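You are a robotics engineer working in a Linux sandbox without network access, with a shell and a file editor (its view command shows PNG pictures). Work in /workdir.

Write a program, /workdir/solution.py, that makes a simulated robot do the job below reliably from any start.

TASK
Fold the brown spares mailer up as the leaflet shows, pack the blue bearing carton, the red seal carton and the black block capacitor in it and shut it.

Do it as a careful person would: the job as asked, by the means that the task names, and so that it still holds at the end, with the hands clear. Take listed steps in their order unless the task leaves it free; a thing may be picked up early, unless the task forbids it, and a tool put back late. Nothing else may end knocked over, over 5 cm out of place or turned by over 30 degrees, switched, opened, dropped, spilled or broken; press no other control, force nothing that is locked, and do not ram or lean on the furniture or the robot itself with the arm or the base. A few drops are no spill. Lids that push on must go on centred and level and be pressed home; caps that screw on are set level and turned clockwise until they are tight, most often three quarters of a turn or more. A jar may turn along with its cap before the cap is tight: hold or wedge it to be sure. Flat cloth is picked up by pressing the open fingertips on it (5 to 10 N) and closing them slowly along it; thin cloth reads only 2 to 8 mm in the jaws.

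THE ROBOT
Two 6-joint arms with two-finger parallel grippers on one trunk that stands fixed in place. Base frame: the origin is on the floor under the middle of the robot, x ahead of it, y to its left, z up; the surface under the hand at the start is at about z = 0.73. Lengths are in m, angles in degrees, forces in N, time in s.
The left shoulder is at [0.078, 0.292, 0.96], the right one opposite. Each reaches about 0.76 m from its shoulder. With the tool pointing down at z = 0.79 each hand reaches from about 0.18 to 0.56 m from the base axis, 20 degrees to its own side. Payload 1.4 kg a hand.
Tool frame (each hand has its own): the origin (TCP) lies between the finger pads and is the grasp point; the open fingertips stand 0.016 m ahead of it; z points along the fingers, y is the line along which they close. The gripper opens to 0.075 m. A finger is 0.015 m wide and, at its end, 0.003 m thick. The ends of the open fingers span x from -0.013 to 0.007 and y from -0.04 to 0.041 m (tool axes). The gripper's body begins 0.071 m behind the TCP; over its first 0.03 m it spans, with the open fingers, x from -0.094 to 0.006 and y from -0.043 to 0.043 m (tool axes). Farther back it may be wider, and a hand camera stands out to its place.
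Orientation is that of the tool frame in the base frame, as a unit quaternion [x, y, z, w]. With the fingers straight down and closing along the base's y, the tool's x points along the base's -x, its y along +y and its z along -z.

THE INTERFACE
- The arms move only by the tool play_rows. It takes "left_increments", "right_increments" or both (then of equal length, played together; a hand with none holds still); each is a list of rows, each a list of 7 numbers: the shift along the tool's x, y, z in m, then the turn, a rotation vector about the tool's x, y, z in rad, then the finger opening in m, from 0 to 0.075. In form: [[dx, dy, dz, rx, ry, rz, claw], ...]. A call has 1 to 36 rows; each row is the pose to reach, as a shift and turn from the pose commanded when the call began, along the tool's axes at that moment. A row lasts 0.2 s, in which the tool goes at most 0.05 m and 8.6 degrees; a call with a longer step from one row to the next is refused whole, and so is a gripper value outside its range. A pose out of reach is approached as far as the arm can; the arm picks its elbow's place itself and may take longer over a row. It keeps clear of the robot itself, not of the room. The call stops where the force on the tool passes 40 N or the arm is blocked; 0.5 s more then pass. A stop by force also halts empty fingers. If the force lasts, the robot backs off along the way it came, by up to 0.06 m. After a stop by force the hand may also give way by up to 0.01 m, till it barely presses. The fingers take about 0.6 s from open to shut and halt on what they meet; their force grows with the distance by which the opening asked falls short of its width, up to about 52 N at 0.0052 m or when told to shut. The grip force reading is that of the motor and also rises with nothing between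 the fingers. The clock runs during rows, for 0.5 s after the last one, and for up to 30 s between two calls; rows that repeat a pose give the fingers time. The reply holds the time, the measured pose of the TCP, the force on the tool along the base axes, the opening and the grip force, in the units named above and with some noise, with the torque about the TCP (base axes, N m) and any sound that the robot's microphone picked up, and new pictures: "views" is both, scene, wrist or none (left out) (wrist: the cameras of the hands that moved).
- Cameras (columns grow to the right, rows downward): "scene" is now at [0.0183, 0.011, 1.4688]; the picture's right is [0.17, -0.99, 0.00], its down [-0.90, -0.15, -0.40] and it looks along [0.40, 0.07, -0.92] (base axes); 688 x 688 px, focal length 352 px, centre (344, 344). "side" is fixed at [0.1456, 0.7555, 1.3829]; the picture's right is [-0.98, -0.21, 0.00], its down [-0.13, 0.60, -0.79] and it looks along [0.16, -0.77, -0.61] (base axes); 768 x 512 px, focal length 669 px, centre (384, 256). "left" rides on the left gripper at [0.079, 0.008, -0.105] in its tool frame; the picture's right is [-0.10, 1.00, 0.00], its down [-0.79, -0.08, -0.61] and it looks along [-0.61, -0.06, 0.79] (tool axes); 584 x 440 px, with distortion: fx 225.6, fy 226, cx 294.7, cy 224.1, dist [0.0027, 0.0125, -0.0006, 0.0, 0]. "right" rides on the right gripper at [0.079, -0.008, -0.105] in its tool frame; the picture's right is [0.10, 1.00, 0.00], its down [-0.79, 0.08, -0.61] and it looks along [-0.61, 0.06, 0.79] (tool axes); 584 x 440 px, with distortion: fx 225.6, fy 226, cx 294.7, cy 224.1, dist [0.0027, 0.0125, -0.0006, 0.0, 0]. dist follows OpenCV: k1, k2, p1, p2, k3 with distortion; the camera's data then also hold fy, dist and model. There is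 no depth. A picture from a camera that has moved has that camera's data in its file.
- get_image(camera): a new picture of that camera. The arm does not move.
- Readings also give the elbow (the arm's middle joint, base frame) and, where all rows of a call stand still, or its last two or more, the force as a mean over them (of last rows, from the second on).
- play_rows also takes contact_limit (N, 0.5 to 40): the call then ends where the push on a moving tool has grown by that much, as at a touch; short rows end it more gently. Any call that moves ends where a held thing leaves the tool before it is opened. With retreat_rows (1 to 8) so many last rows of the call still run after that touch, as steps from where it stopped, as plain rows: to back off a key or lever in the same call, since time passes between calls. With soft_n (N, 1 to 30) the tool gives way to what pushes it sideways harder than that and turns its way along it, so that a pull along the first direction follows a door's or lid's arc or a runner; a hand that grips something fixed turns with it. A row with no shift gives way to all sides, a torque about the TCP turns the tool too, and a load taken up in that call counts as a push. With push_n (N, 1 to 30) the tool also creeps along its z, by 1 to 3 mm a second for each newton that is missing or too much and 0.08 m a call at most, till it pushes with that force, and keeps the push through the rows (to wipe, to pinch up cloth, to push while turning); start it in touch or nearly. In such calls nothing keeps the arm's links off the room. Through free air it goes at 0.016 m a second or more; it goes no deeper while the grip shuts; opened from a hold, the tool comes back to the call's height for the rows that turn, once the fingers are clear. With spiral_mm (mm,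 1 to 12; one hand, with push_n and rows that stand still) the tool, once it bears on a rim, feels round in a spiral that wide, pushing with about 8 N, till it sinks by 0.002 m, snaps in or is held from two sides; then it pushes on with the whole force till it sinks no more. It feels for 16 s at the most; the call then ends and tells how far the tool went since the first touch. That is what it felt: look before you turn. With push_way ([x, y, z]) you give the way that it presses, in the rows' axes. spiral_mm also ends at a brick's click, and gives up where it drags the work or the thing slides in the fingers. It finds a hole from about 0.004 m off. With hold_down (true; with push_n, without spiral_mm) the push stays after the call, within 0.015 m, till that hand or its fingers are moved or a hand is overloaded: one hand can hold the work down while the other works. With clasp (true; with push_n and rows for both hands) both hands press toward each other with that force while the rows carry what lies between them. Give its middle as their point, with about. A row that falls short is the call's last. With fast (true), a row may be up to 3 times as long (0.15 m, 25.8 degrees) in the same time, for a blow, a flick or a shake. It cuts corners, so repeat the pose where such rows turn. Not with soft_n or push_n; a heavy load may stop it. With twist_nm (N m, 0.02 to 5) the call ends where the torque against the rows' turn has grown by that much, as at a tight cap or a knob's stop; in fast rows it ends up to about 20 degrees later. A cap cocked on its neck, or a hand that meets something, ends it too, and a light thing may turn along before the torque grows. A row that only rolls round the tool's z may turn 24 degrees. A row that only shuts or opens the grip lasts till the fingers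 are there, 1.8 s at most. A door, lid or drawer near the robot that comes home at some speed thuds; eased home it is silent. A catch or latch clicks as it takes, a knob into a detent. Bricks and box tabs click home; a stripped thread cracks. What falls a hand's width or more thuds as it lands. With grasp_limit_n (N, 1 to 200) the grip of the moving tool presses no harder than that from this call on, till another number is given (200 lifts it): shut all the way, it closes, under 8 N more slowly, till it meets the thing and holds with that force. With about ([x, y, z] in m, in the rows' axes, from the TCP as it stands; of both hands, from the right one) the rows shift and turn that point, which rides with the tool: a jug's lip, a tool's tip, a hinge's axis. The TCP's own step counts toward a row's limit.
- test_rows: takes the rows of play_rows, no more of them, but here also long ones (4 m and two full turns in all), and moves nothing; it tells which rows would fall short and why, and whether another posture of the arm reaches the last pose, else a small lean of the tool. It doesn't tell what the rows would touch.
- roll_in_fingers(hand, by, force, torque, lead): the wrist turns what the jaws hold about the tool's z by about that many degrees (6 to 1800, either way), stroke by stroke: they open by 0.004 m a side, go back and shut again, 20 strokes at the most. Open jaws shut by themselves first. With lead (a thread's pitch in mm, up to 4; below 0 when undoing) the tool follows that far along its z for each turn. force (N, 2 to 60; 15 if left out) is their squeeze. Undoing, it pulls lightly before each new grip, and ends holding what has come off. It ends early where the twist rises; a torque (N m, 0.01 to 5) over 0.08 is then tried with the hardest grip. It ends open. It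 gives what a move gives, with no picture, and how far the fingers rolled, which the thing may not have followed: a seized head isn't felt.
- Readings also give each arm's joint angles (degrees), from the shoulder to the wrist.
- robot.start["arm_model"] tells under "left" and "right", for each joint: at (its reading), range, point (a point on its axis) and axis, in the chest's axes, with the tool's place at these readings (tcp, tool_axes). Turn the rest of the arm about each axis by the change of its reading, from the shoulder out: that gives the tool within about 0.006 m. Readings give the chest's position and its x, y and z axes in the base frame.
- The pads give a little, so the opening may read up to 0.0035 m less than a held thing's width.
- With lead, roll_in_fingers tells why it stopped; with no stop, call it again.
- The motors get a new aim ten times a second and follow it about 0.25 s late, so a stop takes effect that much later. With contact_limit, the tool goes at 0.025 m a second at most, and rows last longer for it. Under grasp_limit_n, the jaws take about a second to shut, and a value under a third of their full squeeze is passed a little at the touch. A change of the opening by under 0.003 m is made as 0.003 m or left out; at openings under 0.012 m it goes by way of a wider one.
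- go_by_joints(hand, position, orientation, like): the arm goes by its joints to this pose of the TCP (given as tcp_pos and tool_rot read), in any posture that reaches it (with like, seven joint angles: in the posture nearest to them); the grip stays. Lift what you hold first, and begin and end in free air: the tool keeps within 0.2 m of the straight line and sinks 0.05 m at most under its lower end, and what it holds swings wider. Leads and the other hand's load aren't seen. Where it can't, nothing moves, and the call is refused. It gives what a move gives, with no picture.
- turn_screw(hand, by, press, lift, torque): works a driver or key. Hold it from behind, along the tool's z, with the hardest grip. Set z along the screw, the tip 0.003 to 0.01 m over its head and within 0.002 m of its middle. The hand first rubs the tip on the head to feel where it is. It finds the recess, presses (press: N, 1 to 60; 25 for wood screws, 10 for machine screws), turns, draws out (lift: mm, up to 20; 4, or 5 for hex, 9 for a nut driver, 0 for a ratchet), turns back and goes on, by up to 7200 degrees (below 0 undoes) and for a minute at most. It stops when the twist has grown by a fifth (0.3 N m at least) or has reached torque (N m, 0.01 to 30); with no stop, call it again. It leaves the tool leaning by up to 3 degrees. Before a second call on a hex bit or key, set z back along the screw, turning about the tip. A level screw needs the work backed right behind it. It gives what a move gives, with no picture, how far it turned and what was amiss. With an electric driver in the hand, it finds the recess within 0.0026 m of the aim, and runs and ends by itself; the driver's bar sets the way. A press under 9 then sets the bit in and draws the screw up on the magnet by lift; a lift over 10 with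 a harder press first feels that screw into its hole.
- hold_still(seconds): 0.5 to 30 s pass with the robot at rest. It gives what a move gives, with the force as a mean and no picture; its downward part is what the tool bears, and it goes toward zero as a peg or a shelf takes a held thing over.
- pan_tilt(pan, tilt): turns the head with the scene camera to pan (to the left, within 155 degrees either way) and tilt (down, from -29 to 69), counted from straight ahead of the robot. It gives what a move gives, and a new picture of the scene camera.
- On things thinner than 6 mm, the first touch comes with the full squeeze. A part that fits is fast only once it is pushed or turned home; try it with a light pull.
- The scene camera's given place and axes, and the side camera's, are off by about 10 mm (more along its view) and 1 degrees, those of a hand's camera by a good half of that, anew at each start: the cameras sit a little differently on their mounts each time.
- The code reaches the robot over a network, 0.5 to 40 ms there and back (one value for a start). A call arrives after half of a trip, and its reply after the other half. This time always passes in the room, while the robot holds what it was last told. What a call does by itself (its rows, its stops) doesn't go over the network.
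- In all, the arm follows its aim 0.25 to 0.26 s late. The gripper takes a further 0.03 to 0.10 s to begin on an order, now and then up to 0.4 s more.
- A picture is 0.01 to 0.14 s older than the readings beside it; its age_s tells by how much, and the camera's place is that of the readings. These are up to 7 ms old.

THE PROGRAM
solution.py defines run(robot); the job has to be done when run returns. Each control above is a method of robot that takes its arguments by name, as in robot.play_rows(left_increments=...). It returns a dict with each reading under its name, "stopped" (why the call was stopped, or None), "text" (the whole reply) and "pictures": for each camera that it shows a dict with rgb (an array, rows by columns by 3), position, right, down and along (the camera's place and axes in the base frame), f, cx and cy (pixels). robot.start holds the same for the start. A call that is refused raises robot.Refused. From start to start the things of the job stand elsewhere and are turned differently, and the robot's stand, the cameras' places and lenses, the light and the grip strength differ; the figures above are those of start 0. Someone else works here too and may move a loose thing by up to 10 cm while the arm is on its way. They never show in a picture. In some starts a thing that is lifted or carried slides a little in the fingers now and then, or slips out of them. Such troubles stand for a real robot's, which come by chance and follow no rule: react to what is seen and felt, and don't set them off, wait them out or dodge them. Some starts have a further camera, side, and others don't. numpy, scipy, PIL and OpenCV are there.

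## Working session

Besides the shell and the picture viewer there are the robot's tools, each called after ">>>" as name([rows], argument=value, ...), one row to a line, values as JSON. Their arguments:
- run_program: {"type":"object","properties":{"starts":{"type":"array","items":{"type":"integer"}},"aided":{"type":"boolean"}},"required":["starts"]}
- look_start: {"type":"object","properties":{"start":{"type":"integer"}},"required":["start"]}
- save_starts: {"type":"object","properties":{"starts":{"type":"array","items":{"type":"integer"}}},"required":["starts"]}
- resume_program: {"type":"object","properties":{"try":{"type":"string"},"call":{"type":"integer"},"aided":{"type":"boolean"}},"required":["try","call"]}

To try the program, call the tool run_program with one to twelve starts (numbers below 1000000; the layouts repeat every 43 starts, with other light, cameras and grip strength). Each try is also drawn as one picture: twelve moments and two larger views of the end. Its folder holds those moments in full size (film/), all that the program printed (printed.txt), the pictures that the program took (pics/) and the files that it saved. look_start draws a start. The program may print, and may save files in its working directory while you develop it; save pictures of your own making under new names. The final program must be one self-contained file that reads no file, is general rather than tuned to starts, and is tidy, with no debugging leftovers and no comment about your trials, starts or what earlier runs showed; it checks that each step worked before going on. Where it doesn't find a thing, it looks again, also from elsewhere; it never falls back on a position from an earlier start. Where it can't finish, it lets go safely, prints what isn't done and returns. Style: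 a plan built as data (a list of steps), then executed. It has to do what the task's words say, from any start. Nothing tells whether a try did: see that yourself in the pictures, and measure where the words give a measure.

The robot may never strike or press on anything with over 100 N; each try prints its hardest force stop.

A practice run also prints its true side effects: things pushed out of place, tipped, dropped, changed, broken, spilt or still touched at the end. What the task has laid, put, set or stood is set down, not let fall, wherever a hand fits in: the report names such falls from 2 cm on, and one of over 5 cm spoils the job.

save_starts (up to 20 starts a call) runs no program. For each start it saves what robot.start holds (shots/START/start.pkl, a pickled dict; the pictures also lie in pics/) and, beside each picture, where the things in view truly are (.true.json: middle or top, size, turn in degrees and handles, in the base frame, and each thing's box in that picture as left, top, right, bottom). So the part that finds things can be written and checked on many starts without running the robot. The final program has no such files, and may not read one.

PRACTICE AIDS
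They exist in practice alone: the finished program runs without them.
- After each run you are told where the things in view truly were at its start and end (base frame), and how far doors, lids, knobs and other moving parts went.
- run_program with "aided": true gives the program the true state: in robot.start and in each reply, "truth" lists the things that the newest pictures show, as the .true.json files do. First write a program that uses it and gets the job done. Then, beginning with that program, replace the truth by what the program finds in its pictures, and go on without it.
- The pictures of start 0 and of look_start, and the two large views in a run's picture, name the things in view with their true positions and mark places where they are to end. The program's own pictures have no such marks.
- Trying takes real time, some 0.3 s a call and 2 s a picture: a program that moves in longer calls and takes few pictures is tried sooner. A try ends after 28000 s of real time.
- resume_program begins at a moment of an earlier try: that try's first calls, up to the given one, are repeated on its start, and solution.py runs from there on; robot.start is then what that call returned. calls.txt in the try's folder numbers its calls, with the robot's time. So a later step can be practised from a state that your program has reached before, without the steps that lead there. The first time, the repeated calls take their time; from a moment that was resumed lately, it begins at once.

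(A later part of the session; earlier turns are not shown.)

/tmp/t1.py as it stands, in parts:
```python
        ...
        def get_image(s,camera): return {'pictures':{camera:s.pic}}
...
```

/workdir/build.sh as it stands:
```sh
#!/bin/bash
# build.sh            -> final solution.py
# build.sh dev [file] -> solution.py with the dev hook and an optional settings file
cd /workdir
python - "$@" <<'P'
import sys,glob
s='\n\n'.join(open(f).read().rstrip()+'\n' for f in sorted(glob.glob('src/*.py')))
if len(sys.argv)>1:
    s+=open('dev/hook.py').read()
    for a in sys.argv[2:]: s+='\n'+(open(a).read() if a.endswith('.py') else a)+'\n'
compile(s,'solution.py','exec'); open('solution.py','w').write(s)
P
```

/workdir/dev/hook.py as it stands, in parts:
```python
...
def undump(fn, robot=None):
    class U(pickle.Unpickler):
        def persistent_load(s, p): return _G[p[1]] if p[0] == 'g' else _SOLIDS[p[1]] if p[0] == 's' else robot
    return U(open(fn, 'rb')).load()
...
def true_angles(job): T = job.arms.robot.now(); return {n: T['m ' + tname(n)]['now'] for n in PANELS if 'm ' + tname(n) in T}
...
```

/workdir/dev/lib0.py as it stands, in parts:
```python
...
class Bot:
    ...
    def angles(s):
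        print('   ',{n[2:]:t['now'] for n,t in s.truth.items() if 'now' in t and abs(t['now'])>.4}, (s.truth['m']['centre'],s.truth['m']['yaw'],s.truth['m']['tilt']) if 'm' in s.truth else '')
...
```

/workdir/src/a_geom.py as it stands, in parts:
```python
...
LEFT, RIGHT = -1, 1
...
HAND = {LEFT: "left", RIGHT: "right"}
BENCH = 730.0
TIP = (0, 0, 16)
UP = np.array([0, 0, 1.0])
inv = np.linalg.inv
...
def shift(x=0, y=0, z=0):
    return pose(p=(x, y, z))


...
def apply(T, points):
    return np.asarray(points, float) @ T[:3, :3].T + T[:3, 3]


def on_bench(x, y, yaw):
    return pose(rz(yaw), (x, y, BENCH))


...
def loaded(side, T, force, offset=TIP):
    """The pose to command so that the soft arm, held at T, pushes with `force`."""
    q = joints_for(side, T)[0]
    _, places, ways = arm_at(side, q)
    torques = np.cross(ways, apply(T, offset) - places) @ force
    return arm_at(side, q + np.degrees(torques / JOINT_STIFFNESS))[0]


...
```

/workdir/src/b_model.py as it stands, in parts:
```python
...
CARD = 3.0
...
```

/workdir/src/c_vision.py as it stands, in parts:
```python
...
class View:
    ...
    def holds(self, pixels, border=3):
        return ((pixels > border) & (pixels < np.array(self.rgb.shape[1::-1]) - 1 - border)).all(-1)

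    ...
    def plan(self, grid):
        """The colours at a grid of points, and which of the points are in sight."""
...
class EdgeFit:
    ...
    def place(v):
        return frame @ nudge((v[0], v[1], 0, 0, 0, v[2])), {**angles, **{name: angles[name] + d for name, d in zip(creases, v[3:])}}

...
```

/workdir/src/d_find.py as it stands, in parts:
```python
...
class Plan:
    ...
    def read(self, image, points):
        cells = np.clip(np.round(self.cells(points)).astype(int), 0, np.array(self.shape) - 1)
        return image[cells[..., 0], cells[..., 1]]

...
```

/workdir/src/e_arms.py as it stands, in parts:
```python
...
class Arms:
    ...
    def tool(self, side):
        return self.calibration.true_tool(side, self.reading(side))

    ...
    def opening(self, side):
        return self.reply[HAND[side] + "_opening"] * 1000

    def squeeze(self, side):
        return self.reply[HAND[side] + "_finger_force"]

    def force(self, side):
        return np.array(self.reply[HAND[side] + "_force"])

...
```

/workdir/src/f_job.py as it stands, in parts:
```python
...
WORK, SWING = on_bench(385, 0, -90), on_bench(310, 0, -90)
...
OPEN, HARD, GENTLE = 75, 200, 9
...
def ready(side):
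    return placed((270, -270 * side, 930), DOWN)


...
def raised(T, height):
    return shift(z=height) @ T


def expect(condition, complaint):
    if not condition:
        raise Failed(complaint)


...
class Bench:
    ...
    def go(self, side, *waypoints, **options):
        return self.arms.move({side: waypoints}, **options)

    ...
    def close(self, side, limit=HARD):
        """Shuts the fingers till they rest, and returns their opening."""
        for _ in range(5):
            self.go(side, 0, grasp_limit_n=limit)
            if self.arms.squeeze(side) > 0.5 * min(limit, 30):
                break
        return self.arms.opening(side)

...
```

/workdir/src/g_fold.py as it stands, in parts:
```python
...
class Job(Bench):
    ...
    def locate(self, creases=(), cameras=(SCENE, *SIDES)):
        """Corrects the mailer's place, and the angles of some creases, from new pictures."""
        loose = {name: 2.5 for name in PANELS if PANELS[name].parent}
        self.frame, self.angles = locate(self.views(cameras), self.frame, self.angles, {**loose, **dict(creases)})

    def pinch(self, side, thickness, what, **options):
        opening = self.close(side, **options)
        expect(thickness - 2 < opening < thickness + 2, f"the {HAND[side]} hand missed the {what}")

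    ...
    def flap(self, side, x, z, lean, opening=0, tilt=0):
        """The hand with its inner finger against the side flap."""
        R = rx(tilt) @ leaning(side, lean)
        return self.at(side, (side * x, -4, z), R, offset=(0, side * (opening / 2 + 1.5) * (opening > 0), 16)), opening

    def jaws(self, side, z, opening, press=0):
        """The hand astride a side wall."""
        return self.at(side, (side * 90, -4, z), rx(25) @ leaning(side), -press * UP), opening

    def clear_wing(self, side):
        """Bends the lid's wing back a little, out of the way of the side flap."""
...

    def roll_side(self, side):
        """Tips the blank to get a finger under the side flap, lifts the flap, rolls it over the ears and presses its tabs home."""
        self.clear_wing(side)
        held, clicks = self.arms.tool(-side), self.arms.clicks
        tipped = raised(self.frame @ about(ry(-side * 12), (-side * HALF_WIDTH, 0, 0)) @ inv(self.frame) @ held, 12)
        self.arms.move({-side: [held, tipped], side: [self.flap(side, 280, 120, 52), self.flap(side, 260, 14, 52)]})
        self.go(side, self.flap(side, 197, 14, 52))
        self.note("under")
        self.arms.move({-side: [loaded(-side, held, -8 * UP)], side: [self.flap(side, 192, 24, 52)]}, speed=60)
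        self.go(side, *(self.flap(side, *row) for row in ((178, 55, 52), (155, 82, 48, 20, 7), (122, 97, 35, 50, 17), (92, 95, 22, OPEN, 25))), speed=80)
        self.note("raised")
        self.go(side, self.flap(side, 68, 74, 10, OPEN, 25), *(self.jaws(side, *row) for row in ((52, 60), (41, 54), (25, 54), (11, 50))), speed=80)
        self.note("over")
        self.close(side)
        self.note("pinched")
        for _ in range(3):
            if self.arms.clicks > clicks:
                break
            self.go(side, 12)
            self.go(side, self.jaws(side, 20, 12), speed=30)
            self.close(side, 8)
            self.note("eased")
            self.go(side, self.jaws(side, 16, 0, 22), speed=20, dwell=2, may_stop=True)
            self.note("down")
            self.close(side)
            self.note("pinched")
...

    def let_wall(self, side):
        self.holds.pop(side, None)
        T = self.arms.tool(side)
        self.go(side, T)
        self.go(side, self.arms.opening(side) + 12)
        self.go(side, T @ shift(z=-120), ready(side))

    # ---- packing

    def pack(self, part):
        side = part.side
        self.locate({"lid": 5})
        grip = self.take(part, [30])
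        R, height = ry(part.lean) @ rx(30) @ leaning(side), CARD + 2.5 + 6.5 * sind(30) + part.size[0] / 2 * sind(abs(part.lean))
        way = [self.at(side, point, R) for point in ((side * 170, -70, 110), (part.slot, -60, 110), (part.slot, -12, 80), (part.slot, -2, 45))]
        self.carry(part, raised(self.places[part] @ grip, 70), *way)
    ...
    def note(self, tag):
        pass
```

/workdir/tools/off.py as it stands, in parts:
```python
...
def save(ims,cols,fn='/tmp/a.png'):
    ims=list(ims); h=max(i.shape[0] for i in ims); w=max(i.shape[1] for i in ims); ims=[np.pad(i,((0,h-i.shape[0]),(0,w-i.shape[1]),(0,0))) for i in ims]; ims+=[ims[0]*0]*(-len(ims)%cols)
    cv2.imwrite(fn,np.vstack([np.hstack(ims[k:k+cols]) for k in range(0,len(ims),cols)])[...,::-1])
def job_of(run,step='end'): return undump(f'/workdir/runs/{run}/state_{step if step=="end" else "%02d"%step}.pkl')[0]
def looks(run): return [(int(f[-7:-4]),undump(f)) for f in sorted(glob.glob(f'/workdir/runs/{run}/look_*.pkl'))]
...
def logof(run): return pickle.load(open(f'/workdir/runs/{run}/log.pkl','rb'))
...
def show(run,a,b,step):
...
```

>>> resume_program(try="069_start31", call=247, aided=true)

```text
start 31: the program ran to its end; ended at 393 s after 53 calls; force stops 0; side effects: pk mailer right side is still touched; pk mailer right inner is still touched; pk mailer left side is still touched; pk mailer left inner is still touched; picture: runs/072_start31/film.png
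truly, at the start (base frame, m): brown spares mailer middle [0.39, 0.012, 0.731], turned 73.0 degrees; blue bearing carton middle [0.295, 0.384, 0.738], turned 135.0 degrees; brown spares mailer inside top [0.386, 0.014, 0.733], turned 73.0 degrees; red seal carton middle [0.305, 0.294, 0.74], turned -173.0 degrees; black block capacitor middle [0.391, -0.312, 0.739], turned 51.0 degrees; brown spares mailer left back ear middle [0.279, -0.071, 0.731], turned to 0.0 degrees (shut 90.0, open 0.0); brown spares mailer left outer wall middle [0.353, -0.107, 0.731], turned to -0.0 degrees (shut 90.0, open 0.0); brown spares mailer left wall top middle [0.343, -0.14, 0.731], turned to -0.0 degrees (shut 90.0, open 0.0); brown spares mailer left inner wall middle [0.333, -0.173, 0.731], turned to -0.0 degrees (shut 90.0, open 0.0); brown spares mailer left lid wing middle [0.202, -0.04, 0.731], turned to 0.0 degrees (shut 90.0, open 0.0); brown spares mailer left front ear middle [0.435, -0.119, 0.731], turned to -0.0 degrees (shut 90.0, open 0.0); brown spares mailer back wall middle [0.31, 0.037, 0.731], turned to -0.0 degrees (shut 90.0, open 0.0); brown spares mailer lid middle [0.233, 0.061, 0.731], turned to -0.0 degrees (shut 90.0, open 0.0); brown spares mailer front wall middle [0.469, -0.012, 0.731], turned to 0.0 degrees (shut 90.0, open 0.0); brown spares mailer right lid wing middle [0.264, 0.161, 0.731], turned to 0.0 degrees (shut 90.0, open 0.0); brown spares mailer right back ear middle [0.345, 0.144, 0.731], turned to 0.0 degrees (shut 90.0, open 0.0)
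truly, at the end (base frame, m): brown spares mailer middle [0.384, -0.003, 0.734], turned -86.0 degrees; blue bearing carton middle [0.295, 0.384, 0.738], turned 135.0 degrees; brown spares mailer inside top [0.388, -0.003, 0.736], turned -86.0 degrees; red seal carton middle [0.461, 0.366, 0.74], turned -81.0 degrees; black block capacitor middle [0.501, -0.311, 0.739], turned -4.0 degrees; brown spares mailer right front ear middle [0.36, -0.096, 0.763], turned to 89.8 degrees (shut 90.0, open 0.0); brown spares mailer left outer wall middle [0.378, 0.089, 0.769], turned to 89.7 degrees (shut 90.0, open 0.0); brown spares mailer left inner wall middle [0.378, 0.081, 0.771], turned to 107.4 degrees (shut 90.0, open 0.0); brown spares mailer left front ear middle [0.347, 0.084, 0.768], turned to 89.5 degrees (shut 90.0, open 0.0); brown spares mailer right outer wall middle [0.391, -0.097, 0.763], turned to 90.3 degrees (shut 90.0, open 0.0); brown spares mailer right inner wall middle [0.39, -0.09, 0.765], turned to 97.9 degrees (shut 90.0, open 0.0); brown spares mailer left wall top middle [0.378, 0.085, 0.801], turned to 69.6 degrees (shut 90.0, open 0.0); brown spares mailer right wall top middle [0.39, -0.094, 0.795], turned to 82.6 degrees (shut 90.0, open 0.0); brown spares mailer right back ear middle [0.42, -0.092, 0.762], turned to 89.8 degrees (shut 90.0, open 0.0); brown spares mailer front wall middle [0.331, -0.007, 0.765], turned to 86.6 degrees (shut 90.0, open 0.0); brown spares mailer back wall middle [0.437, 0.0, 0.766], turned to 87.8 degrees (shut 90.0, open 0.0)
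truly, parts that move: brown spares mailer left back ear turns from 90 (shut) to 0 (open) degrees: 0 at the start, 0 to 99.2 on the way, 89.5 at the end; brown spares mailer left outer wall turns from 90 (shut) to 0 (open) degrees: -0 at the start, -0 to 90 on the way, 89.7 at the end; brown spares mailer left wall top turns from 90 (shut) to 0 (open) degrees: -0 at the start, -0 to 98.7 on the way, 69.6 at the end; brown spares mailer left inner wall turns from 90 (shut) to 0 (open) degrees: -0 at the start, -0 to 111.2 on the way, 107.4 at the end; brown spares mailer left lid wing turns from 90 (shut) to 0 (open) degrees: 0 at the start, -19.7 to 0 on the way, -6.3 at the end; brown spares mailer left front ear turns from 90 (shut) to 0 (open) degrees: -0 at the start, -0 to 97.4 on the way, 89.5 at the end; brown spares mailer back wall turns from 90 (shut) to 0 (open) degrees: -0 at the start, -0 to 91.9 on the way, 87.8 at the end; brown spares mailer lid turns from 90 (shut) to 0 (open) degrees: -0 at the start, -7.7 to -0 on the way, -1.4 at the end
   [250] pushed: lid-8 wR-33 t1 l2.3[0,-1,11]
   [257] under: oL5 t11 l2.3[0,-1,-1]
   [260] raised: oL1 beR89 oR86 tR5 iR4  l2.3[-2,-3,12]
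   [262] over: feL97 beL99 oR90 tR98 iR61  l2.3[-3,-3,20] r50.2[-2,0,2]
   [264] pinched: tR70 iR110  l2.3[0,0,11] r8.7[-2,-1,4]
   [268] eased:  l2.3[0,0,10] r9.9[-3,0,0]
   [269] heard click
   [270] down: tR81 iR100  l2.3[0,-1,10] r9.5[-2,1,12]
   [272] pinched:  l2.3[0,0,9] r8.7[-3,0,14]
   [275] REACH left  row 4 (row 4: the arm would meet the robot's body; short by 0.02 m and 0.0 degrees)
16 [247] roll the right side wall: 391,2,-84/381,1,-84 beL92/86 tR91/82 iR91/99
   [281] pushed: back88 lid-7 wL-20  r8.4[-1,0,17]
   [288] under: t12 r8.4[1,-1,-1]
   [291] raised: beL89 oL83 tL5 iL4  r8.4[0,-3,14]
   [293] over: oL90 tL99 iL61  l50.2[2,0,2] r8.4[2,-4,15]
   [295] pinched: tL69 iL111  l8.7[2,2,6] r8.4[1,-1,14]
   [297] STOP stopped in row 2 (left hand): the held thing left the tool; the commanded pose is now the measured o
FAILED at 17 roll the left side wall [297]: Failed('stopped in row 2 (left hand): the held thing left the tool; the commanded pose is now the measured one')
   396,1,-87/384,-3,-86,t2 lid-1 wL-6 oL-0/90 tL2/70 iL1/107
```

```bash
cd /workdir && python - <<'E'
s=open('src/g_fold.py').read()
a=s.index('        self.go(side, self.flap(side, 68, 74, 10, OPEN, 25), *(self.jaws')
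b=s.index('    # ---- packing')
s=s[:a]+'''        self.go(side, self.flap(side, 68, 74, 10, OPEN, 25), *(self.jaws(side, *row) for row in ((52, 60), (41, 56), (18, 58))), speed=80)
        self.note("over")
        self.close(side)
        self.note("pinched")
        self.angles.update({("outer", side): 90, ("top", side): 82, ("inner", side): 98, ("back ear", side): 90, ("front ear", side): 90})
        for grip in (8, 11, 14):
            if self.arms.clicks == clicks:
                self.drag_down(side, grip)
        expect(self.arms.clicks > clicks, "the tabs did not click")
        self.close(side)
        self.holds[side] = "wall"
        self.let_wall(-side)
        self.locate({("top", side): 8, ("inner", side): 8})
        self.bring(side, 12)

    def drag_down(self, side, grip):
        """The fingers slide down a side wall with a light grip, which drives its tabs into their slots."""
        if self.arms.tool(side)[2, 3] < self.jaws(side, 13, 0)[0][2, 3]:
            self.go(side, self.arms.tool(side))
            self.go(side, 18, may_stop=True)
            self.go(side, self.jaws(side, 20, 18), speed=30, may_stop=True)
        self.close(side, grip)
        self.go(side, loaded(side, raised(self.arms.tool(side), -3), -(6 + 2 * grip) * UP), speed=15, dwell=2, may_stop=True)
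        self.note("down")

    def bring(self, side, press):
        """The hand that holds the box takes it back to its place."""
        T = WORK @ inv(self.frame) @ self.arms.tool(side)
        self.frame = WORK
        self.go(side, raised(self.arms.tool(side), 3), raised(T, 3), speed=60, dwell=1)
        self.go(side, loaded(side, T, -press * UP), speed=40, dwell=1)
        self.locate()

    def let_wall(self, side):
        self.holds.pop(side, None)
        T = self.arms.tool(side)
        self.go(side, T)
        self.go(side, self.arms.opening(side) + 16)
        self.go(side, raised(T @ shift(z=-50), 70), ready(side))

'''+s[b:]
open('src/g_fold.py','w').write(s)
E
./build.sh dev "CHEAT=True" "RESUME=('069_start31',16)"
```

```text
(no output)
```

>>> resume_program(try="069_start31", call=247, aided=true)

```text
start 31: the program ran to its end; ended at 385 s after 35 calls; force stops 0; side effects: pk mailer left front ear is still touched; pk mailer left back ear is still touched; pk mailer right side is still touched; pk mailer right inner is still touched; picture: runs/073_start31/film.png
truly, at the start (base frame, m): brown spares mailer middle [0.39, 0.012, 0.731], turned 73.0 degrees; blue bearing carton middle [0.295, 0.384, 0.738], turned 135.0 degrees; brown spares mailer inside top [0.386, 0.014, 0.733], turned 73.0 degrees; red seal carton middle [0.305, 0.294, 0.74], turned -173.0 degrees; black block capacitor middle [0.391, -0.312, 0.739], turned 51.0 degrees; brown spares mailer left back ear middle [0.279, -0.071, 0.731], turned to 0.0 degrees (shut 90.0, open 0.0); brown spares mailer left outer wall middle [0.353, -0.107, 0.731], turned to -0.0 degrees (shut 90.0, open 0.0); brown spares mailer left wall top middle [0.343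, -0.14, 0.731], turned to -0.0 degrees (shut 90.0, open 0.0); brown spares mailer left inner wall middle [0.333, -0.173, 0.731], turned to -0.0 degrees (shut 90.0, open 0.0); brown spares mailer left lid wing middle [0.202, -0.04, 0.731], turned to 0.0 degrees (shut 90.0, open 0.0); brown spares mailer left front ear middle [0.435, -0.119, 0.731], turned to -0.0 degrees (shut 90.0, open 0.0); brown spares mailer back wall middle [0.31, 0.037, 0.731], turned to -0.0 degrees (shut 90.0, open 0.0); brown spares mailer lid middle [0.233, 0.061, 0.731], turned to -0.0 degrees (shut 90.0, open 0.0); brown spares mailer front wall middle [0.469, -0.012, 0.731], turned to 0.0 degrees (shut 90.0, open 0.0); brown spares mailer right lid wing middle [0.264, 0.161, 0.731], turned to 0.0 degrees (shut 90.0, open 0.0); brown spares mailer right back ear middle [0.345, 0.144, 0.731], turned to 0.0 degrees (shut 90.0, open 0.0)
truly, at the end (base frame, m): brown spares mailer middle [0.38, 0.002, 0.731], turned -84.0 degrees; blue bearing carton middle [0.295, 0.384, 0.738], turned 135.0 degrees; brown spares mailer inside top [0.384, 0.002, 0.733], turned -84.0 degrees; red seal carton middle [0.461, 0.366, 0.74], turned -81.0 degrees; black block capacitor middle [0.501, -0.311, 0.739], turned -4.0 degrees; brown spares mailer right front ear middle [0.359, -0.091, 0.763], turned to 89.6 degrees (shut 90.0, open 0.0); brown spares mailer right outer wall middle [0.389, -0.091, 0.763], turned to 90.1 degrees (shut 90.0, open 0.0); brown spares mailer right inner wall middle [0.389, -0.085, 0.766], turned to 113.2 degrees (shut 90.0, open 0.0); brown spares mailer left front ear middle [0.341, 0.086, 0.763], turned to 95.1 degrees (shut 90.0, open 0.0); brown spares mailer left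 back ear middle [0.4, 0.092, 0.761], turned to 96.1 degrees (shut 90.0, open 0.0); brown spares mailer right wall top middle [0.389, -0.088, 0.796], turned to 66.7 degrees (shut 90.0, open 0.0); brown spares mailer left outer wall middle [0.368, 0.126, 0.732], turned to 0.7 degrees (shut 90.0, open 0.0); brown spares mailer right back ear middle [0.417, -0.085, 0.761], turned to 89.6 degrees (shut 90.0, open 0.0); brown spares mailer left wall top middle [0.365, 0.161, 0.732], turned to 1.2 degrees (shut 90.0, open 0.0); brown spares mailer front wall middle [0.327, -0.003, 0.763], turned to 87.0 degrees (shut 90.0, open 0.0); brown spares mailer back wall middle [0.431, 0.007, 0.763], turned to 91.2 degrees (shut 90.0, open 0.0)
truly, parts that move: brown spares mailer left back ear turns from 90 (shut) to 0 (open) degrees: 0 at the start, 0 to 97 on the way, 96.1 at the end; brown spares mailer left outer wall turns from 90 (shut) to 0 (open) degrees: -0 at the start, -0 to 5 on the way, 0.7 at the end; brown spares mailer left wall top turns from 90 (shut) to 0 (open) degrees: -0 at the start, -0 to 2.4 on the way, 1.2 at the end; brown spares mailer left inner wall turns from 90 (shut) to 0 (open) degrees: -0 at the start, -0 to 2 on the way, 1.3 at the end; brown spares mailer left lid wing turns from 90 (shut) to 0 (open) degrees: 0 at the start, -0.8 to 0 on the way, -0.8 at the end; brown spares mailer left front ear turns from 90 (shut) to 0 (open) degrees: -0 at the start, -0 to 95.8 on the way, 95.1 at the end; brown spares mailer back wall turns from 90 (shut) to 0 (open) degrees: -0 at the start, -0 to 91.9 on the way, 91.2 at the end; brown spares mailer lid turns from 90 (shut) to 0 (open) degrees: -0 at the start, -7.9 to -0 on the way, -1.3 at the end
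   [250] pushed: lid-8 wR-34  l2.3[-1,-2,10]
   [257] under: oL5 t11 l2.3[0,-1,-1]
   [260] raised: oL1 beR89 oR86 tR6 iR5  l2.3[-2,-4,13]
   [262] over: feL96 beL97 oR90 tR68 iR90  l2.3[-2,-3,17] r58.9[-2,0,1]
   [264] pinched: iR111  l2.3[0,0,10] r8.7[-3,-1,2]
   [267] down:  l2.3[-1,-2,14] r9.1[-2,2,12]
   [273] down:  l2.3[-1,0,11] r8.7[-1,-1,25]
   [279] down:  l2.3[0,-1,9] r8.7[0,-1,26]
FAILED at 16 roll the right side wall [279]: Failed('the tabs did not click')
   385,-2,-88/380,2,-84 lid-1 wR-14 tR82/67 iR98/113
```

```bash
cd /workdir && python - <<'E'
exec(open('/workdir/tools/off.py').read())
show('073_start31',261,282,'end');print()
show('072_start31',261,272,16)
E
```

```text
261 r[86,3,21] o58.9 g1 F[-2,0,1] 
263 r[85,0,20] o8.7 g50 F[-3,-1,2] 
265 r[85,-1,19] o9.1 g11 F[-2,0,5] 
266 r[86,-4,12] o9.1 g9 F[-2,2,12] 
268 r[84,-1,13] o9.1 g8 F[0,-2,1] 
269 r[84,-1,13] o18.2 g0 F[-1,1,0] 
270 r[86,-2,19] o18.2 g0 F[-2,0,-1] 
271 r[86,-2,19] o9.1 g23 F[-3,1,0] 
272 r[89,-11,12] o8.7 g21 F[-1,-1,25] 
274 r[86,-4,17] o8.7 g21 F[2,-4,12] 
275 r[87,-6,14] o17.9 g0 F[-1,0,0] 
276 r[87,-4,19] o17.9 g0 F[-2,-1,0] 
277 r[87,-5,19] o8.7 g26 F[-3,0,0] 
278 r[91,-14,10] o8.7 g25 F[0,-1,26] 

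261 r[81,14,15] o50.2 g1 F[-2,0,2] 
263 r[84,11,14] o8.7 g50 F[-2,-1,4] 
265 r[84,9,13] o12.2 g1 F[-1,0,0] 
266 r[85,6,19] o11.8 g0 F[-1,1,-1] 
267 r[85,6,19] o9.9 g11 F[-3,0,0] 
269 r[88,-1,12] o9.5 g9 F[-2,1,12] 
271 r[88,-1,12] o8.7 g50 F[-3,0,14] 
```

```bash
cd /workdir && python - <<'E'
exec(open('/workdir/tools/off.py').read())
Ls=looks('069_start31'); print([(n,L['step'][:12]) for n,L in Ls])
n,L=[x for x in Ls if x[1]['step'].startswith('raise the front')][0]
ims=[]
for v in L['views'][-2:]:
    xs,ys=np.meshgrid(np.arange(60,250,0.16),np.arange(-60,60,0.16)); s=1 if v.camera==RIGHT else -1
    P=apply(L['frame'],np.stack([s*xs,ys,0*xs+3],-1).reshape(-1,3)).reshape(*xs.shape,3)
    c,sh=v.plan(P); ims.append((np.clip(c/255,0,1)**.6*255).astype('uint8'))
save(ims,1)
E
```

```text
[(36, 'find the par'), (58, 'square the b'), (79, 'square the b'), (101, 'square the b'), (116, 'square the b'), (119, 'raise the fr'), (155, 'hold the fro'), (174, 'raise the ba'), (180, 'fold the rig'), (186, 'fold the rig'), (195, 'change hands'), (202, 'fold the lef'), (208, 'fold the lef'), (224, 'join the lef'), (244, 'join the lef'), (254, 'roll the rig'), (271, 'roll the rig')]
```

View /tmp/a.png

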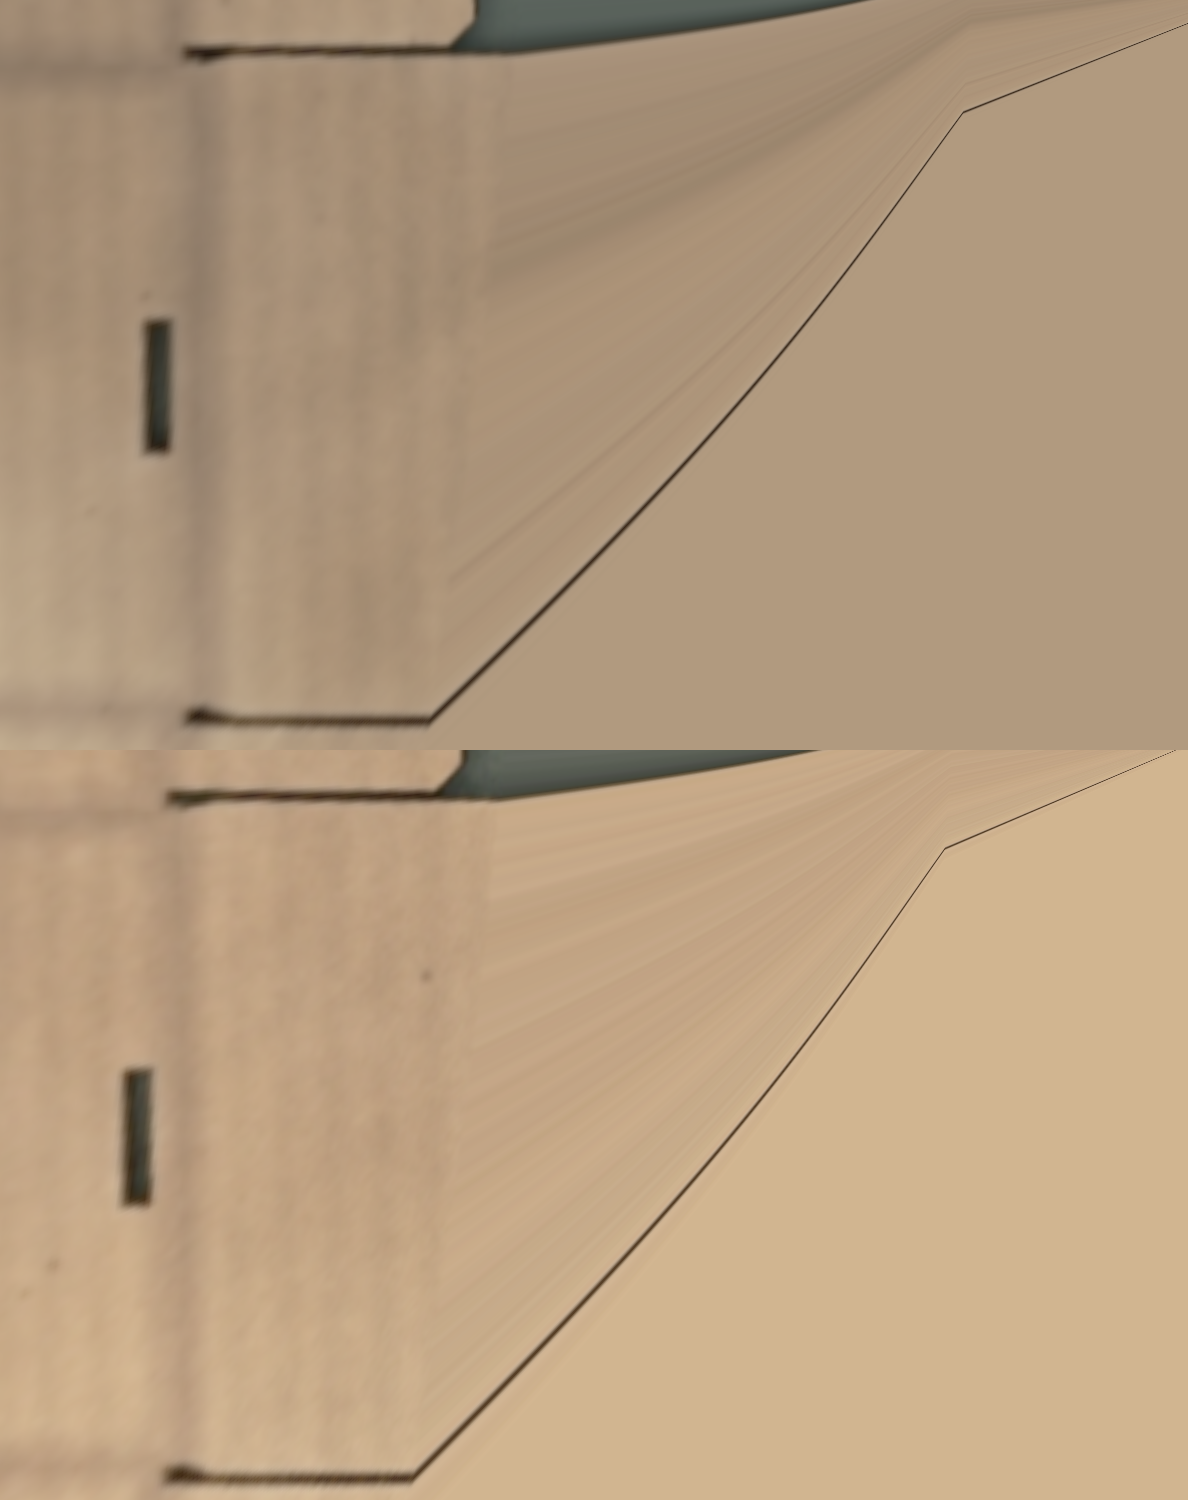

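```bash
cd /workdir && cat > dev/x.py <<'E'
def say(job,tag,side=RIGHT):
    job.arms.robot.get_image(camera=HAND[side]); job.arms.robot.get_image(camera='scene'); A=true_angles(job)
    print(tag,A.get(('top',side)),A.get(('inner',side)),'o%.1f g%.0f z%.1f'%(job.arms.opening(side),job.arms.squeeze(side),apply(job.arms.tool(side),TIP)[2]-BENCH),np.round(job.arms.force(side)))
def EXTRA(job):
    self=job; side=RIGHT
    self.go(side, self.flap(side, 68, 74, 10, OPEN, 25), *(self.jaws(side, *row) for row in ((52, 60), (41, 54), (25, 52), (16, 46))), speed=80)
    say(job,'over')
    for w in (30,21,17):
        self.go(side,w,may_stop=True,dwell=1); say(job,w)
    for w in (14,11.5,10.8,10.2,9.6):
        self.go(side,15,may_stop=True); self.go(side,self.jaws(side,19,15),speed=30,may_stop=True)
        self.go(side,w,may_stop=True,dwell=3); say(job,w)
        self.go(side,self.jaws(side,10,w),speed=12,may_stop=True,dwell=1); say(job,'  dragged')
        if job.arms.clicks: break
    self.close(side); say(job,'hard')
RESUME=('073_start31',16); STOP=16
E
grep -n "" runs/073_start31/calls.txt | sed -n '1,3p;10,16p' | cut -c1-150
python - <<'E'
exec(open('/workdir/tools/off.py').read())
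print(undump('/workdir/runs/073_start31/state_16.pkl')[1])
E
```

```text
1:1 2.2 s play_rows
2:2 3.3 s pan_tilt
3:3 3.4 s get_image
10:10 11.2 s play_rows
11:11 11.3 s get_image
12:12 11.3 s get_image
13:13 13.3 s play_rows
14:14 13.3 s get_image
15:15 13.3 s get_image
16:16 16.9 s play_rows
247
```

```bash
cd /workdir && python - <<'E'
s=open('src/g_fold.py').read()
s=s.replace('''    def roll_side(self, side):
        """Tips the blank to get a finger under the side flap, lifts the flap, rolls it over the ears and presses its tabs home."""
        self.clear_wing(side)
        held, clicks = self.arms.tool(-side), self.arms.clicks
''','''    def lift_flap(self, side):
        """Tips the blank to get a finger under the side flap, and lifts the flap against the ears."""
        held = self.arms.tool(-side)
''')
s=s.replace('''        self.note("raised")
''','''        self.note("raised")

    def roll_side(self, side):
        """Stands a side flap up, rolls it over the ears and presses its tab home."""
        clicks = self.arms.clicks
        self.clear_wing(side)
        self.lift_flap(side)
''')
open('src/g_fold.py','w').write(s)
s=open('dev/x.py').read().replace("side=RIGHT\n    self.go","side=RIGHT\n    self.clear_wing(side); self.lift_flap(side)\n    self.go").replace('073_start31','069_start31'); open('dev/x.py','w').write(s)
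E
./build.sh dev "CHEAT=True" dev/x.py "NOTES=lambda i:False"
```

```text
(no output)
```

>>> resume_program(try="069_start31", call=247, aided=true)

```text
start 31: the program ran to its end; ended at 400 s after 65 calls; force stops 0; side effects: pk mailer left front ear is still touched; pk mailer left back ear is still touched; pk mailer right side is still touched; pk mailer right inner is still touched; picture: runs/074_start31/film.png
truly, at the start (base frame, m): brown spares mailer middle [0.39, 0.012, 0.731], turned 73.0 degrees; blue bearing carton middle [0.295, 0.384, 0.738], turned 135.0 degrees; brown spares mailer inside top [0.386, 0.014, 0.733], turned 73.0 degrees; red seal carton middle [0.305, 0.294, 0.74], turned -173.0 degrees; black block capacitor middle [0.391, -0.312, 0.739], turned 51.0 degrees; brown spares mailer left back ear middle [0.279, -0.071, 0.731], turned to 0.0 degrees (shut 90.0, open 0.0); brown spares mailer left outer wall middle [0.353, -0.107, 0.731], turned to -0.0 degrees (shut 90.0, open 0.0); brown spares mailer left wall top middle [0.343, -0.14, 0.731], turned to -0.0 degrees (shut 90.0, open 0.0); brown spares mailer left inner wall middle [0.333, -0.173, 0.731], turned to -0.0 degrees (shut 90.0, open 0.0); brown spares mailer left lid wing middle [0.202, -0.04, 0.731], turned to 0.0 degrees (shut 90.0, open 0.0); brown spares mailer left front ear middle [0.435, -0.119, 0.731], turned to -0.0 degrees (shut 90.0, open 0.0); brown spares mailer back wall middle [0.31, 0.037, 0.731], turned to -0.0 degrees (shut 90.0, open 0.0); brown spares mailer lid middle [0.233, 0.061, 0.731], turned to -0.0 degrees (shut 90.0, open 0.0); brown spares mailer front wall middle [0.469, -0.012, 0.731], turned to 0.0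 degrees (shut 90.0, open 0.0); brown spares mailer right lid wing middle [0.264, 0.161, 0.731], turned to 0.0 degrees (shut 90.0, open 0.0); brown spares mailer right back ear middle [0.345, 0.144, 0.731], turned to 0.0 degrees (shut 90.0, open 0.0)
truly, at the end (base frame, m): brown spares mailer middle [0.378, -0.001, 0.732], turned -86.0 degrees; blue bearing carton middle [0.295, 0.384, 0.738], turned 135.0 degrees; brown spares mailer inside top [0.382, -0.001, 0.733], turned -86.0 degrees; red seal carton middle [0.461, 0.366, 0.74], turned -81.0 degrees; black block capacitor middle [0.501, -0.311, 0.739], turned -4.0 degrees; brown spares mailer right outer wall middle [0.384, -0.094, 0.763], turned to 89.7 degrees (shut 90.0, open 0.0); brown spares mailer right front ear middle [0.353, -0.093, 0.763], turned to 89.4 degrees (shut 90.0, open 0.0); brown spares mailer right inner wall middle [0.384, -0.088, 0.765], turned to 99.9 degrees (shut 90.0, open 0.0); brown spares mailer left front ear middle [0.341, 0.086, 0.763], turned to 92.0 degrees (shut 90.0, open 0.0); brown spares mailer left back ear middle [0.401, 0.089, 0.762], turned to 92.6 degrees (shut 90.0, open 0.0); brown spares mailer left outer wall middle [0.37, 0.124, 0.732], turned to 0.8 degrees (shut 90.0, open 0.0); brown spares mailer right wall top middle [0.384, -0.091, 0.795], turned to 80.6 degrees (shut 90.0, open 0.0); brown spares mailer right back ear middle [0.413, -0.089, 0.762], turned to 89.5 degrees (shut 90.0, open 0.0); brown spares mailer left wall top middle [0.367, 0.158, 0.733], turned to 1.2 degrees (shut 90.0, open 0.0); brown spares mailer front wall middle [0.325, -0.005, 0.763], turned to 86.0 degrees (shut 90.0, open 0.0); brown spares mailer left inner wall middle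 [0.365, 0.192, 0.734], turned to 1.3 degrees (shut 90.0, open 0.0)
truly, parts that move: brown spares mailer left back ear turns from 90 (shut) to 0 (open) degrees: 0 at the start, 0 to 98.1 on the way, 92.6 at the end; brown spares mailer left outer wall turns from 90 (shut) to 0 (open) degrees: -0 at the start, -0 to 4.8 on the way, 0.8 at the end; brown spares mailer left wall top turns from 90 (shut) to 0 (open) degrees: -0 at the start, -0 to 2.3 on the way, 1.2 at the end; brown spares mailer left inner wall turns from 90 (shut) to 0 (open) degrees: -0 at the start, -0 to 1.9 on the way, 1.3 at the end; brown spares mailer left lid wing turns from 90 (shut) to 0 (open) degrees: 0 at the start, -0.8 to 0 on the way, -0.8 at the end; brown spares mailer left front ear turns from 90 (shut) to 0 (open) degrees: -0 at the start, -0 to 96.6 on the way, 92 at the end; brown spares mailer back wall turns from 90 (shut) to 0 (open) degrees: -0 at the start, -0 to 91.9 on the way, 90.2 at the end; brown spares mailer lid turns from 90 (shut) to 0 (open) degrees: -0 at the start, -7.9 to -0 on the way, -1.3 at the end
over 97.9 63.1 o45.6 g1 z20.2 [0. 1. 3.]
30 97.7 63.4 o30.0 g1 z19.5 [-1.  1.  3.]
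21 90.2 73.9 o22.4 g18 z19.5 [-2. -0.  7.]
   [267] STOP stopped in row 2 (right hand): the held thing left the tool; the commanded pose is now the measured 
17 73.1 99.7 o16.0 g3 z19.5 [-2.  0.  2.]
   [270] STOP stopped in row 1 (right hand): the held thing left the tool; the commanded pose is now the measured 
14 70.2 105.0 o14.1 g1 z19.8 [ 1.  1. -0.]
  dragged 70.3 105.0 o14.4 g2 z14.0 [-0.  0.  4.]
11.5 69.5 108.9 o11.8 g0 z18.8 [ 0. -0. -0.]
  dragged 69.5 108.8 o11.8 g0 z11.0 [-1. -0.  1.]
   [288] STOP stopped in row 4 (right hand): the held thing left the tool; the commanded pose is now the measured 
10.8 70.1 109.9 o9.1 g9 z18.0 [ 1.  1. -0.]
  dragged 69.4 109.3 o11.4 g0 z11.2 [ 0. -1. -1.]
10.2 69.4 109.2 o10.6 g1 z18.6 [-1.  0.  0.]
  dragged 75.9 103.9 o10.3 g1 z11.7 [0. 1. 1.]
9.6 78.5 101.3 o9.9 g1 z18.6 [-0.  0.  1.]
   [307] heard click
  dragged 80.3 99.8 o9.9 g1 z10.7 [ 0. -0.  1.]
hard 80.6 99.9 o8.4 g50 z10.8 [-1.  0.  4.]
```

```bash
cd /workdir && python - <<'E'
s=open('src/g_fold.py').read()
a=s.index('        self.go(side, self.flap(side, 68, 74, 10, OPEN, 25), *(self.jaws')
b=s.index('    def bring(self')
s=s[:a]+'''        self.go(side, self.flap(side, 68, 74, 10, OPEN, 25), *(self.jaws(side, *row) for row in ((52, 60), (41, 54), (25, 52), (11, 48))), speed=80)
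        self.note("over")
        if self.close(side) > 4 * CARD:
            self.go(side, OPEN, dwell=2)
            self.pinch(side, 3 * CARD, "side wall")
        self.angles.update({("outer", side): 90, ("top", side): 82, ("inner", side): 98, ("back ear", side): 90, ("front ear", side): 90})
        for opening in (10.2, 9.7, 10.7, 10.0, 9.4, 10.4):
            if self.arms.clicks == clicks:
                self.seat_tab(side, opening)
        expect(self.arms.clicks > clicks, "the tab did not click")
        self.holds[side] = "wall"
        self.let_wall(-side)
        self.locate({("top", side): 8, ("inner", side): 8})
        self.bring(side, 12)

    def seat_tab(self, side, opening):
        """The fingers hold the inner wall over its slot and stroke it down, first loosely and then with a light grip."""
        for waypoint in (self.arms.tool(side), 15, self.jaws(side, 23, 15)):
            self.go(side, waypoint, speed=30, may_stop=True)
        self.go(side, opening, dwell=3, may_stop=True)
        self.go(side, self.jaws(side, 15, opening), speed=12, may_stop=True)
        self.note("loose")
        self.close(side, 8)
        self.go(side, self.jaws(side, 13, 0, 14), speed=15, dwell=1, may_stop=True)
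        self.note("light")
        self.close(side)

'''+s[b:]
open('src/g_fold.py','w').write(s)
s=open('src/f_job.py').read()
s=s.replace("self.go(side, 0, grasp_limit_n=limit)","self.go(side, 0, grasp_limit_n=limit, may_stop=True)")
open('src/f_job.py','w').write(s)
E
./build.sh dev "CHEAT=True" "RESUME=('069_start31',16)"
```

```text
(no output)
```

>>> resume_program(try="069_start31", call=247, aided=true)

```text
start 31: the program ran to its end; ended at 431 s after 79 calls; force stops 0; side effects: pk mailer left front ear is still touched; pk mailer left back ear is still touched; pk mailer right side is still touched; pk mailer right inner is still touched; picture: runs/075_start31/film.png
truly, at the start (base frame, m): brown spares mailer middle [0.39, 0.012, 0.731], turned 73.0 degrees; blue bearing carton middle [0.295, 0.384, 0.738], turned 135.0 degrees; brown spares mailer inside top [0.386, 0.014, 0.733], turned 73.0 degrees; red seal carton middle [0.305, 0.294, 0.74], turned -173.0 degrees; black block capacitor middle [0.391, -0.312, 0.739], turned 51.0 degrees; brown spares mailer left back ear middle [0.279, -0.071, 0.731], turned to 0.0 degrees (shut 90.0, open 0.0); brown spares mailer left outer wall middle [0.353, -0.107, 0.731], turned to -0.0 degrees (shut 90.0, open 0.0); brown spares mailer left wall top middle [0.343, -0.14, 0.731], turned to -0.0 degrees (shut 90.0, open 0.0); brown spares mailer left inner wall middle [0.333, -0.173, 0.731], turned to -0.0 degrees (shut 90.0, open 0.0); brown spares mailer left lid wing middle [0.202, -0.04, 0.731], turned to 0.0 degrees (shut 90.0, open 0.0); brown spares mailer left front ear middle [0.435, -0.119, 0.731], turned to -0.0 degrees (shut 90.0, open 0.0); brown spares mailer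 back wall middle [0.31, 0.037, 0.731], turned to -0.0 degrees (shut 90.0, open 0.0); brown spares mailer lid middle [0.233, 0.061, 0.731], turned to -0.0 degrees (shut 90.0, open 0.0); brown spares mailer front wall middle [0.469, -0.012, 0.731], turned to 0.0 degrees (shut 90.0, open 0.0); brown spares mailer right lid wing middle [0.264, 0.161, 0.731], turned to 0.0 degrees (shut 90.0, open 0.0); brown spares mailer right back ear middle [0.345, 0.144, 0.731], turned to 0.0 degrees (shut 90.0, open 0.0)
truly, at the end (base frame, m): brown spares mailer middle [0.381, 0.0, 0.732], turned -85.0 degrees; blue bearing carton middle [0.295, 0.384, 0.738], turned 135.0 degrees; brown spares mailer inside top [0.385, 0.0, 0.733], turned -85.0 degrees; red seal carton middle [0.461, 0.366, 0.74], turned -81.0 degrees; black block capacitor middle [0.501, -0.311, 0.739], turned -4.0 degrees; brown spares mailer right front ear middle [0.357, -0.092, 0.763], turned to 89.8 degrees (shut 90.0, open 0.0); brown spares mailer right outer wall middle [0.388, -0.093, 0.763], turned to 90.3 degrees (shut 90.0, open 0.0); brown spares mailer right inner wall middle [0.388, -0.087, 0.767], turned to 117.1 degrees (shut 90.0, open 0.0); brown spares mailer left front ear middle [0.342, 0.086, 0.763], turned to 93.2 degrees (shut 90.0, open 0.0); brown spares mailer left back ear middle [0.402, 0.09, 0.761], turned to 94.1 degrees (shut 90.0, open 0.0); brown spares mailer right wall top middle [0.388, -0.089, 0.796], turned to 62.6 degrees (shut 90.0, open 0.0); brown spares mailer left outer wall middle [0.37, 0.125, 0.732], turned to 0.7 degrees (shut 90.0, open 0.0); brown spares mailer right back ear middle [0.417, -0.087, 0.761], turned to 89.8 degrees (shut 90.0, open 0.0); brown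 spares mailer left wall top middle [0.367, 0.159, 0.733], turned to 1.2 degrees (shut 90.0, open 0.0); brown spares mailer front wall middle [0.327, -0.004, 0.763], turned to 86.4 degrees (shut 90.0, open 0.0); brown spares mailer back wall middle [0.432, 0.004, 0.763], turned to 90.6 degrees (shut 90.0, open 0.0)
truly, parts that move: brown spares mailer left back ear turns from 90 (shut) to 0 (open) degrees: 0 at the start, 0 to 97.7 on the way, 94.1 at the end; brown spares mailer left outer wall turns from 90 (shut) to 0 (open) degrees: -0 at the start, -0 to 4.8 on the way, 0.7 at the end; brown spares mailer left wall top turns from 90 (shut) to 0 (open) degrees: -0 at the start, -0 to 2.2 on the way, 1.2 at the end; brown spares mailer left inner wall turns from 90 (shut) to 0 (open) degrees: -0 at the start, -0 to 1.9 on the way, 1.3 at the end; brown spares mailer left lid wing turns from 90 (shut) to 0 (open) degrees: 0 at the start, -0.8 to 0 on the way, -0.8 at the end; brown spares mailer left front ear turns from 90 (shut) to 0 (open) degrees: -0 at the start, -0 to 96.4 on the way, 93.2 at the end; brown spares mailer back wall turns from 90 (shut) to 0 (open) degrees: -0 at the start, -0 to 91.9 on the way, 90.6 at the end; brown spares mailer lid turns from 90 (shut) to 0 (open) degrees: -0 at the start, -7.9 to -0 on the way, -1.3 at the end
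   [250] pushed: lid-8 wR-34  l2.3[-1,-2,10]
   [257] under: oL5 t11 l2.3[1,0,-1]
   [260] raised: oL1 beR89 oR87 tR6 iR5  l2.3[-3,-4,13]
   [262] over: feL96 beL98 tR71 iR95  l2.3[-2,-2,15] r47.9[0,0,2]
   [269] loose: tR66 iR114  l2.3[-1,-1,12] r10.3[-1,-2,4]
   [272] light:  l2.3[1,0,9] r8.7[-1,-2,22]
   [279] loose: tR64  l2.3[0,-2,9] r9.9[-1,-1,4]
   [282] light:  l2.3[0,1,10] r8.7[-1,-4,25]
   [289] loose:  l2.3[-1,-1,10] r11.0[-1,0,2]
   [292] light:  l2.3[-1,1,10] r9.1[-1,-2,15]
   [299] loose:  l2.3[0,0,9] r9.9[0,-1,6]
   [302] light:  l2.3[0,0,10] r8.7[-1,-3,25]
   [307] STOP stopped in row 4 (right hand): the held thing left the tool; the commanded pose is now the measured 
   [309] loose:  l2.3[-1,2,1] r9.5[-2,-3,8]
   [312] light:  l2.3[0,-1,4] r9.5[-2,1,8]
   [319] loose:  l2.3[0,0,1] r10.6[0,0,1]
   [322] light:  l2.3[0,1,-2] r8.7[0,-2,18]
FAILED at 16 roll the right side wall [323]: Failed('the tab did not click')
   384,-2,-88/381,0,-85 lid-1 wR-14 tR82/63 iR98/117
```

```bash
cd /workdir && python - <<'E'
exec(open('/workdir/tools/off.py').read())
show('075_start31',261,293,'end')
for run,ns in (('075_start31',(261,268,271)),('074_start31',(261,297,300,307)),('072_start31',(261,267,269))):
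    j=job_of(run,16)
    for n,nm,kw,r in logof(run):
        if n in ns:
            j.arms.reply=r; T=j.arms.tool(RIGHT); F=on_bench(0,0,-85); R=F[:3,:3].T@T[:3,:3]
            print(run,n,'y axis',np.round(R[:,1],3),np.round(r['right_torque'],2))
E
```

```text
261 r[86,1,13] o47.9 g1 F[0,0,2] 
263 r[85,-1,13] o8.7 g50 F[-2,-1,2] 
264 r[84,-1,13] o8.4 g50 F[-2,-1,-2] 
265 r[83,0,14] o14.4 g0 F[-1,-1,0] 
266 r[85,-3,22] o14.4 g0 F[-2,1,-3] 
267 r[86,-4,23] o10.6 g1 F[-1,0,0] 
268 r[86,-2,17] o10.3 g3 F[-1,-2,4] 
270 r[86,-2,17] o9.1 g24 F[-1,-2,6] 
271 r[87,-4,15] o8.7 g22 F[-1,-2,22] 
273 r[87,-4,15] o8.7 g22 F[-1,-2,22] 
274 r[86,-2,17] o8.7 g21 F[1,-4,1] 
275 r[85,-2,16] o14.8 g1 F[-1,0,1] 
276 r[86,-3,22] o14.8 g0 F[-2,0,0] 
277 r[86,-4,23] o13.3 g0 F[-2,1,0] 
278 r[86,-3,18] o9.9 g3 F[-1,-1,4] 
280 r[86,-2,17] o8.7 g27 F[-2,-2,7] 
281 r[87,-4,15] o8.7 g26 F[-1,-4,25] 
283 r[87,-4,15] o8.7 g26 F[-1,-3,26] 
284 r[86,-2,17] o8.7 g26 F[-1,-1,9] 
285 r[85,-2,16] o14.8 g0 F[0,0,1] 
286 r[86,-3,22] o14.8 g0 F[-2,-1,-1] 
287 r[86,-3,23] o11.0 g2 F[-2,-1,0] 
288 r[86,-1,16] o11.0 g1 F[-1,0,2] 
290 r[86,-1,16] o9.5 g17 F[-2,-1,4] 
291 r[87,-3,13] o9.1 g11 F[-1,-2,15] 
293 r[87,-3,13] o8.7 g50 F[-4,0,15] 
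075_start31 261 y axis [-1.   0.1  0. ] [ 0.   0.1 -0. ]
075_start31 268 y axis [-1.  0.  0.] [-0.  -0.   0.1]
075_start31 271 y axis [-1.  0.  0.] [-0.1 -0.1  0.3]
074_start31 261 y axis [-1.   0.   0.1] [0.1 0.  0. ]Traceback (most recent call last):
  File "<stdin>", line 7, in <module>
  File "src", line 807, in tool
  File "src", line 803, in reading
KeyError: 'right_tool_rot'
```

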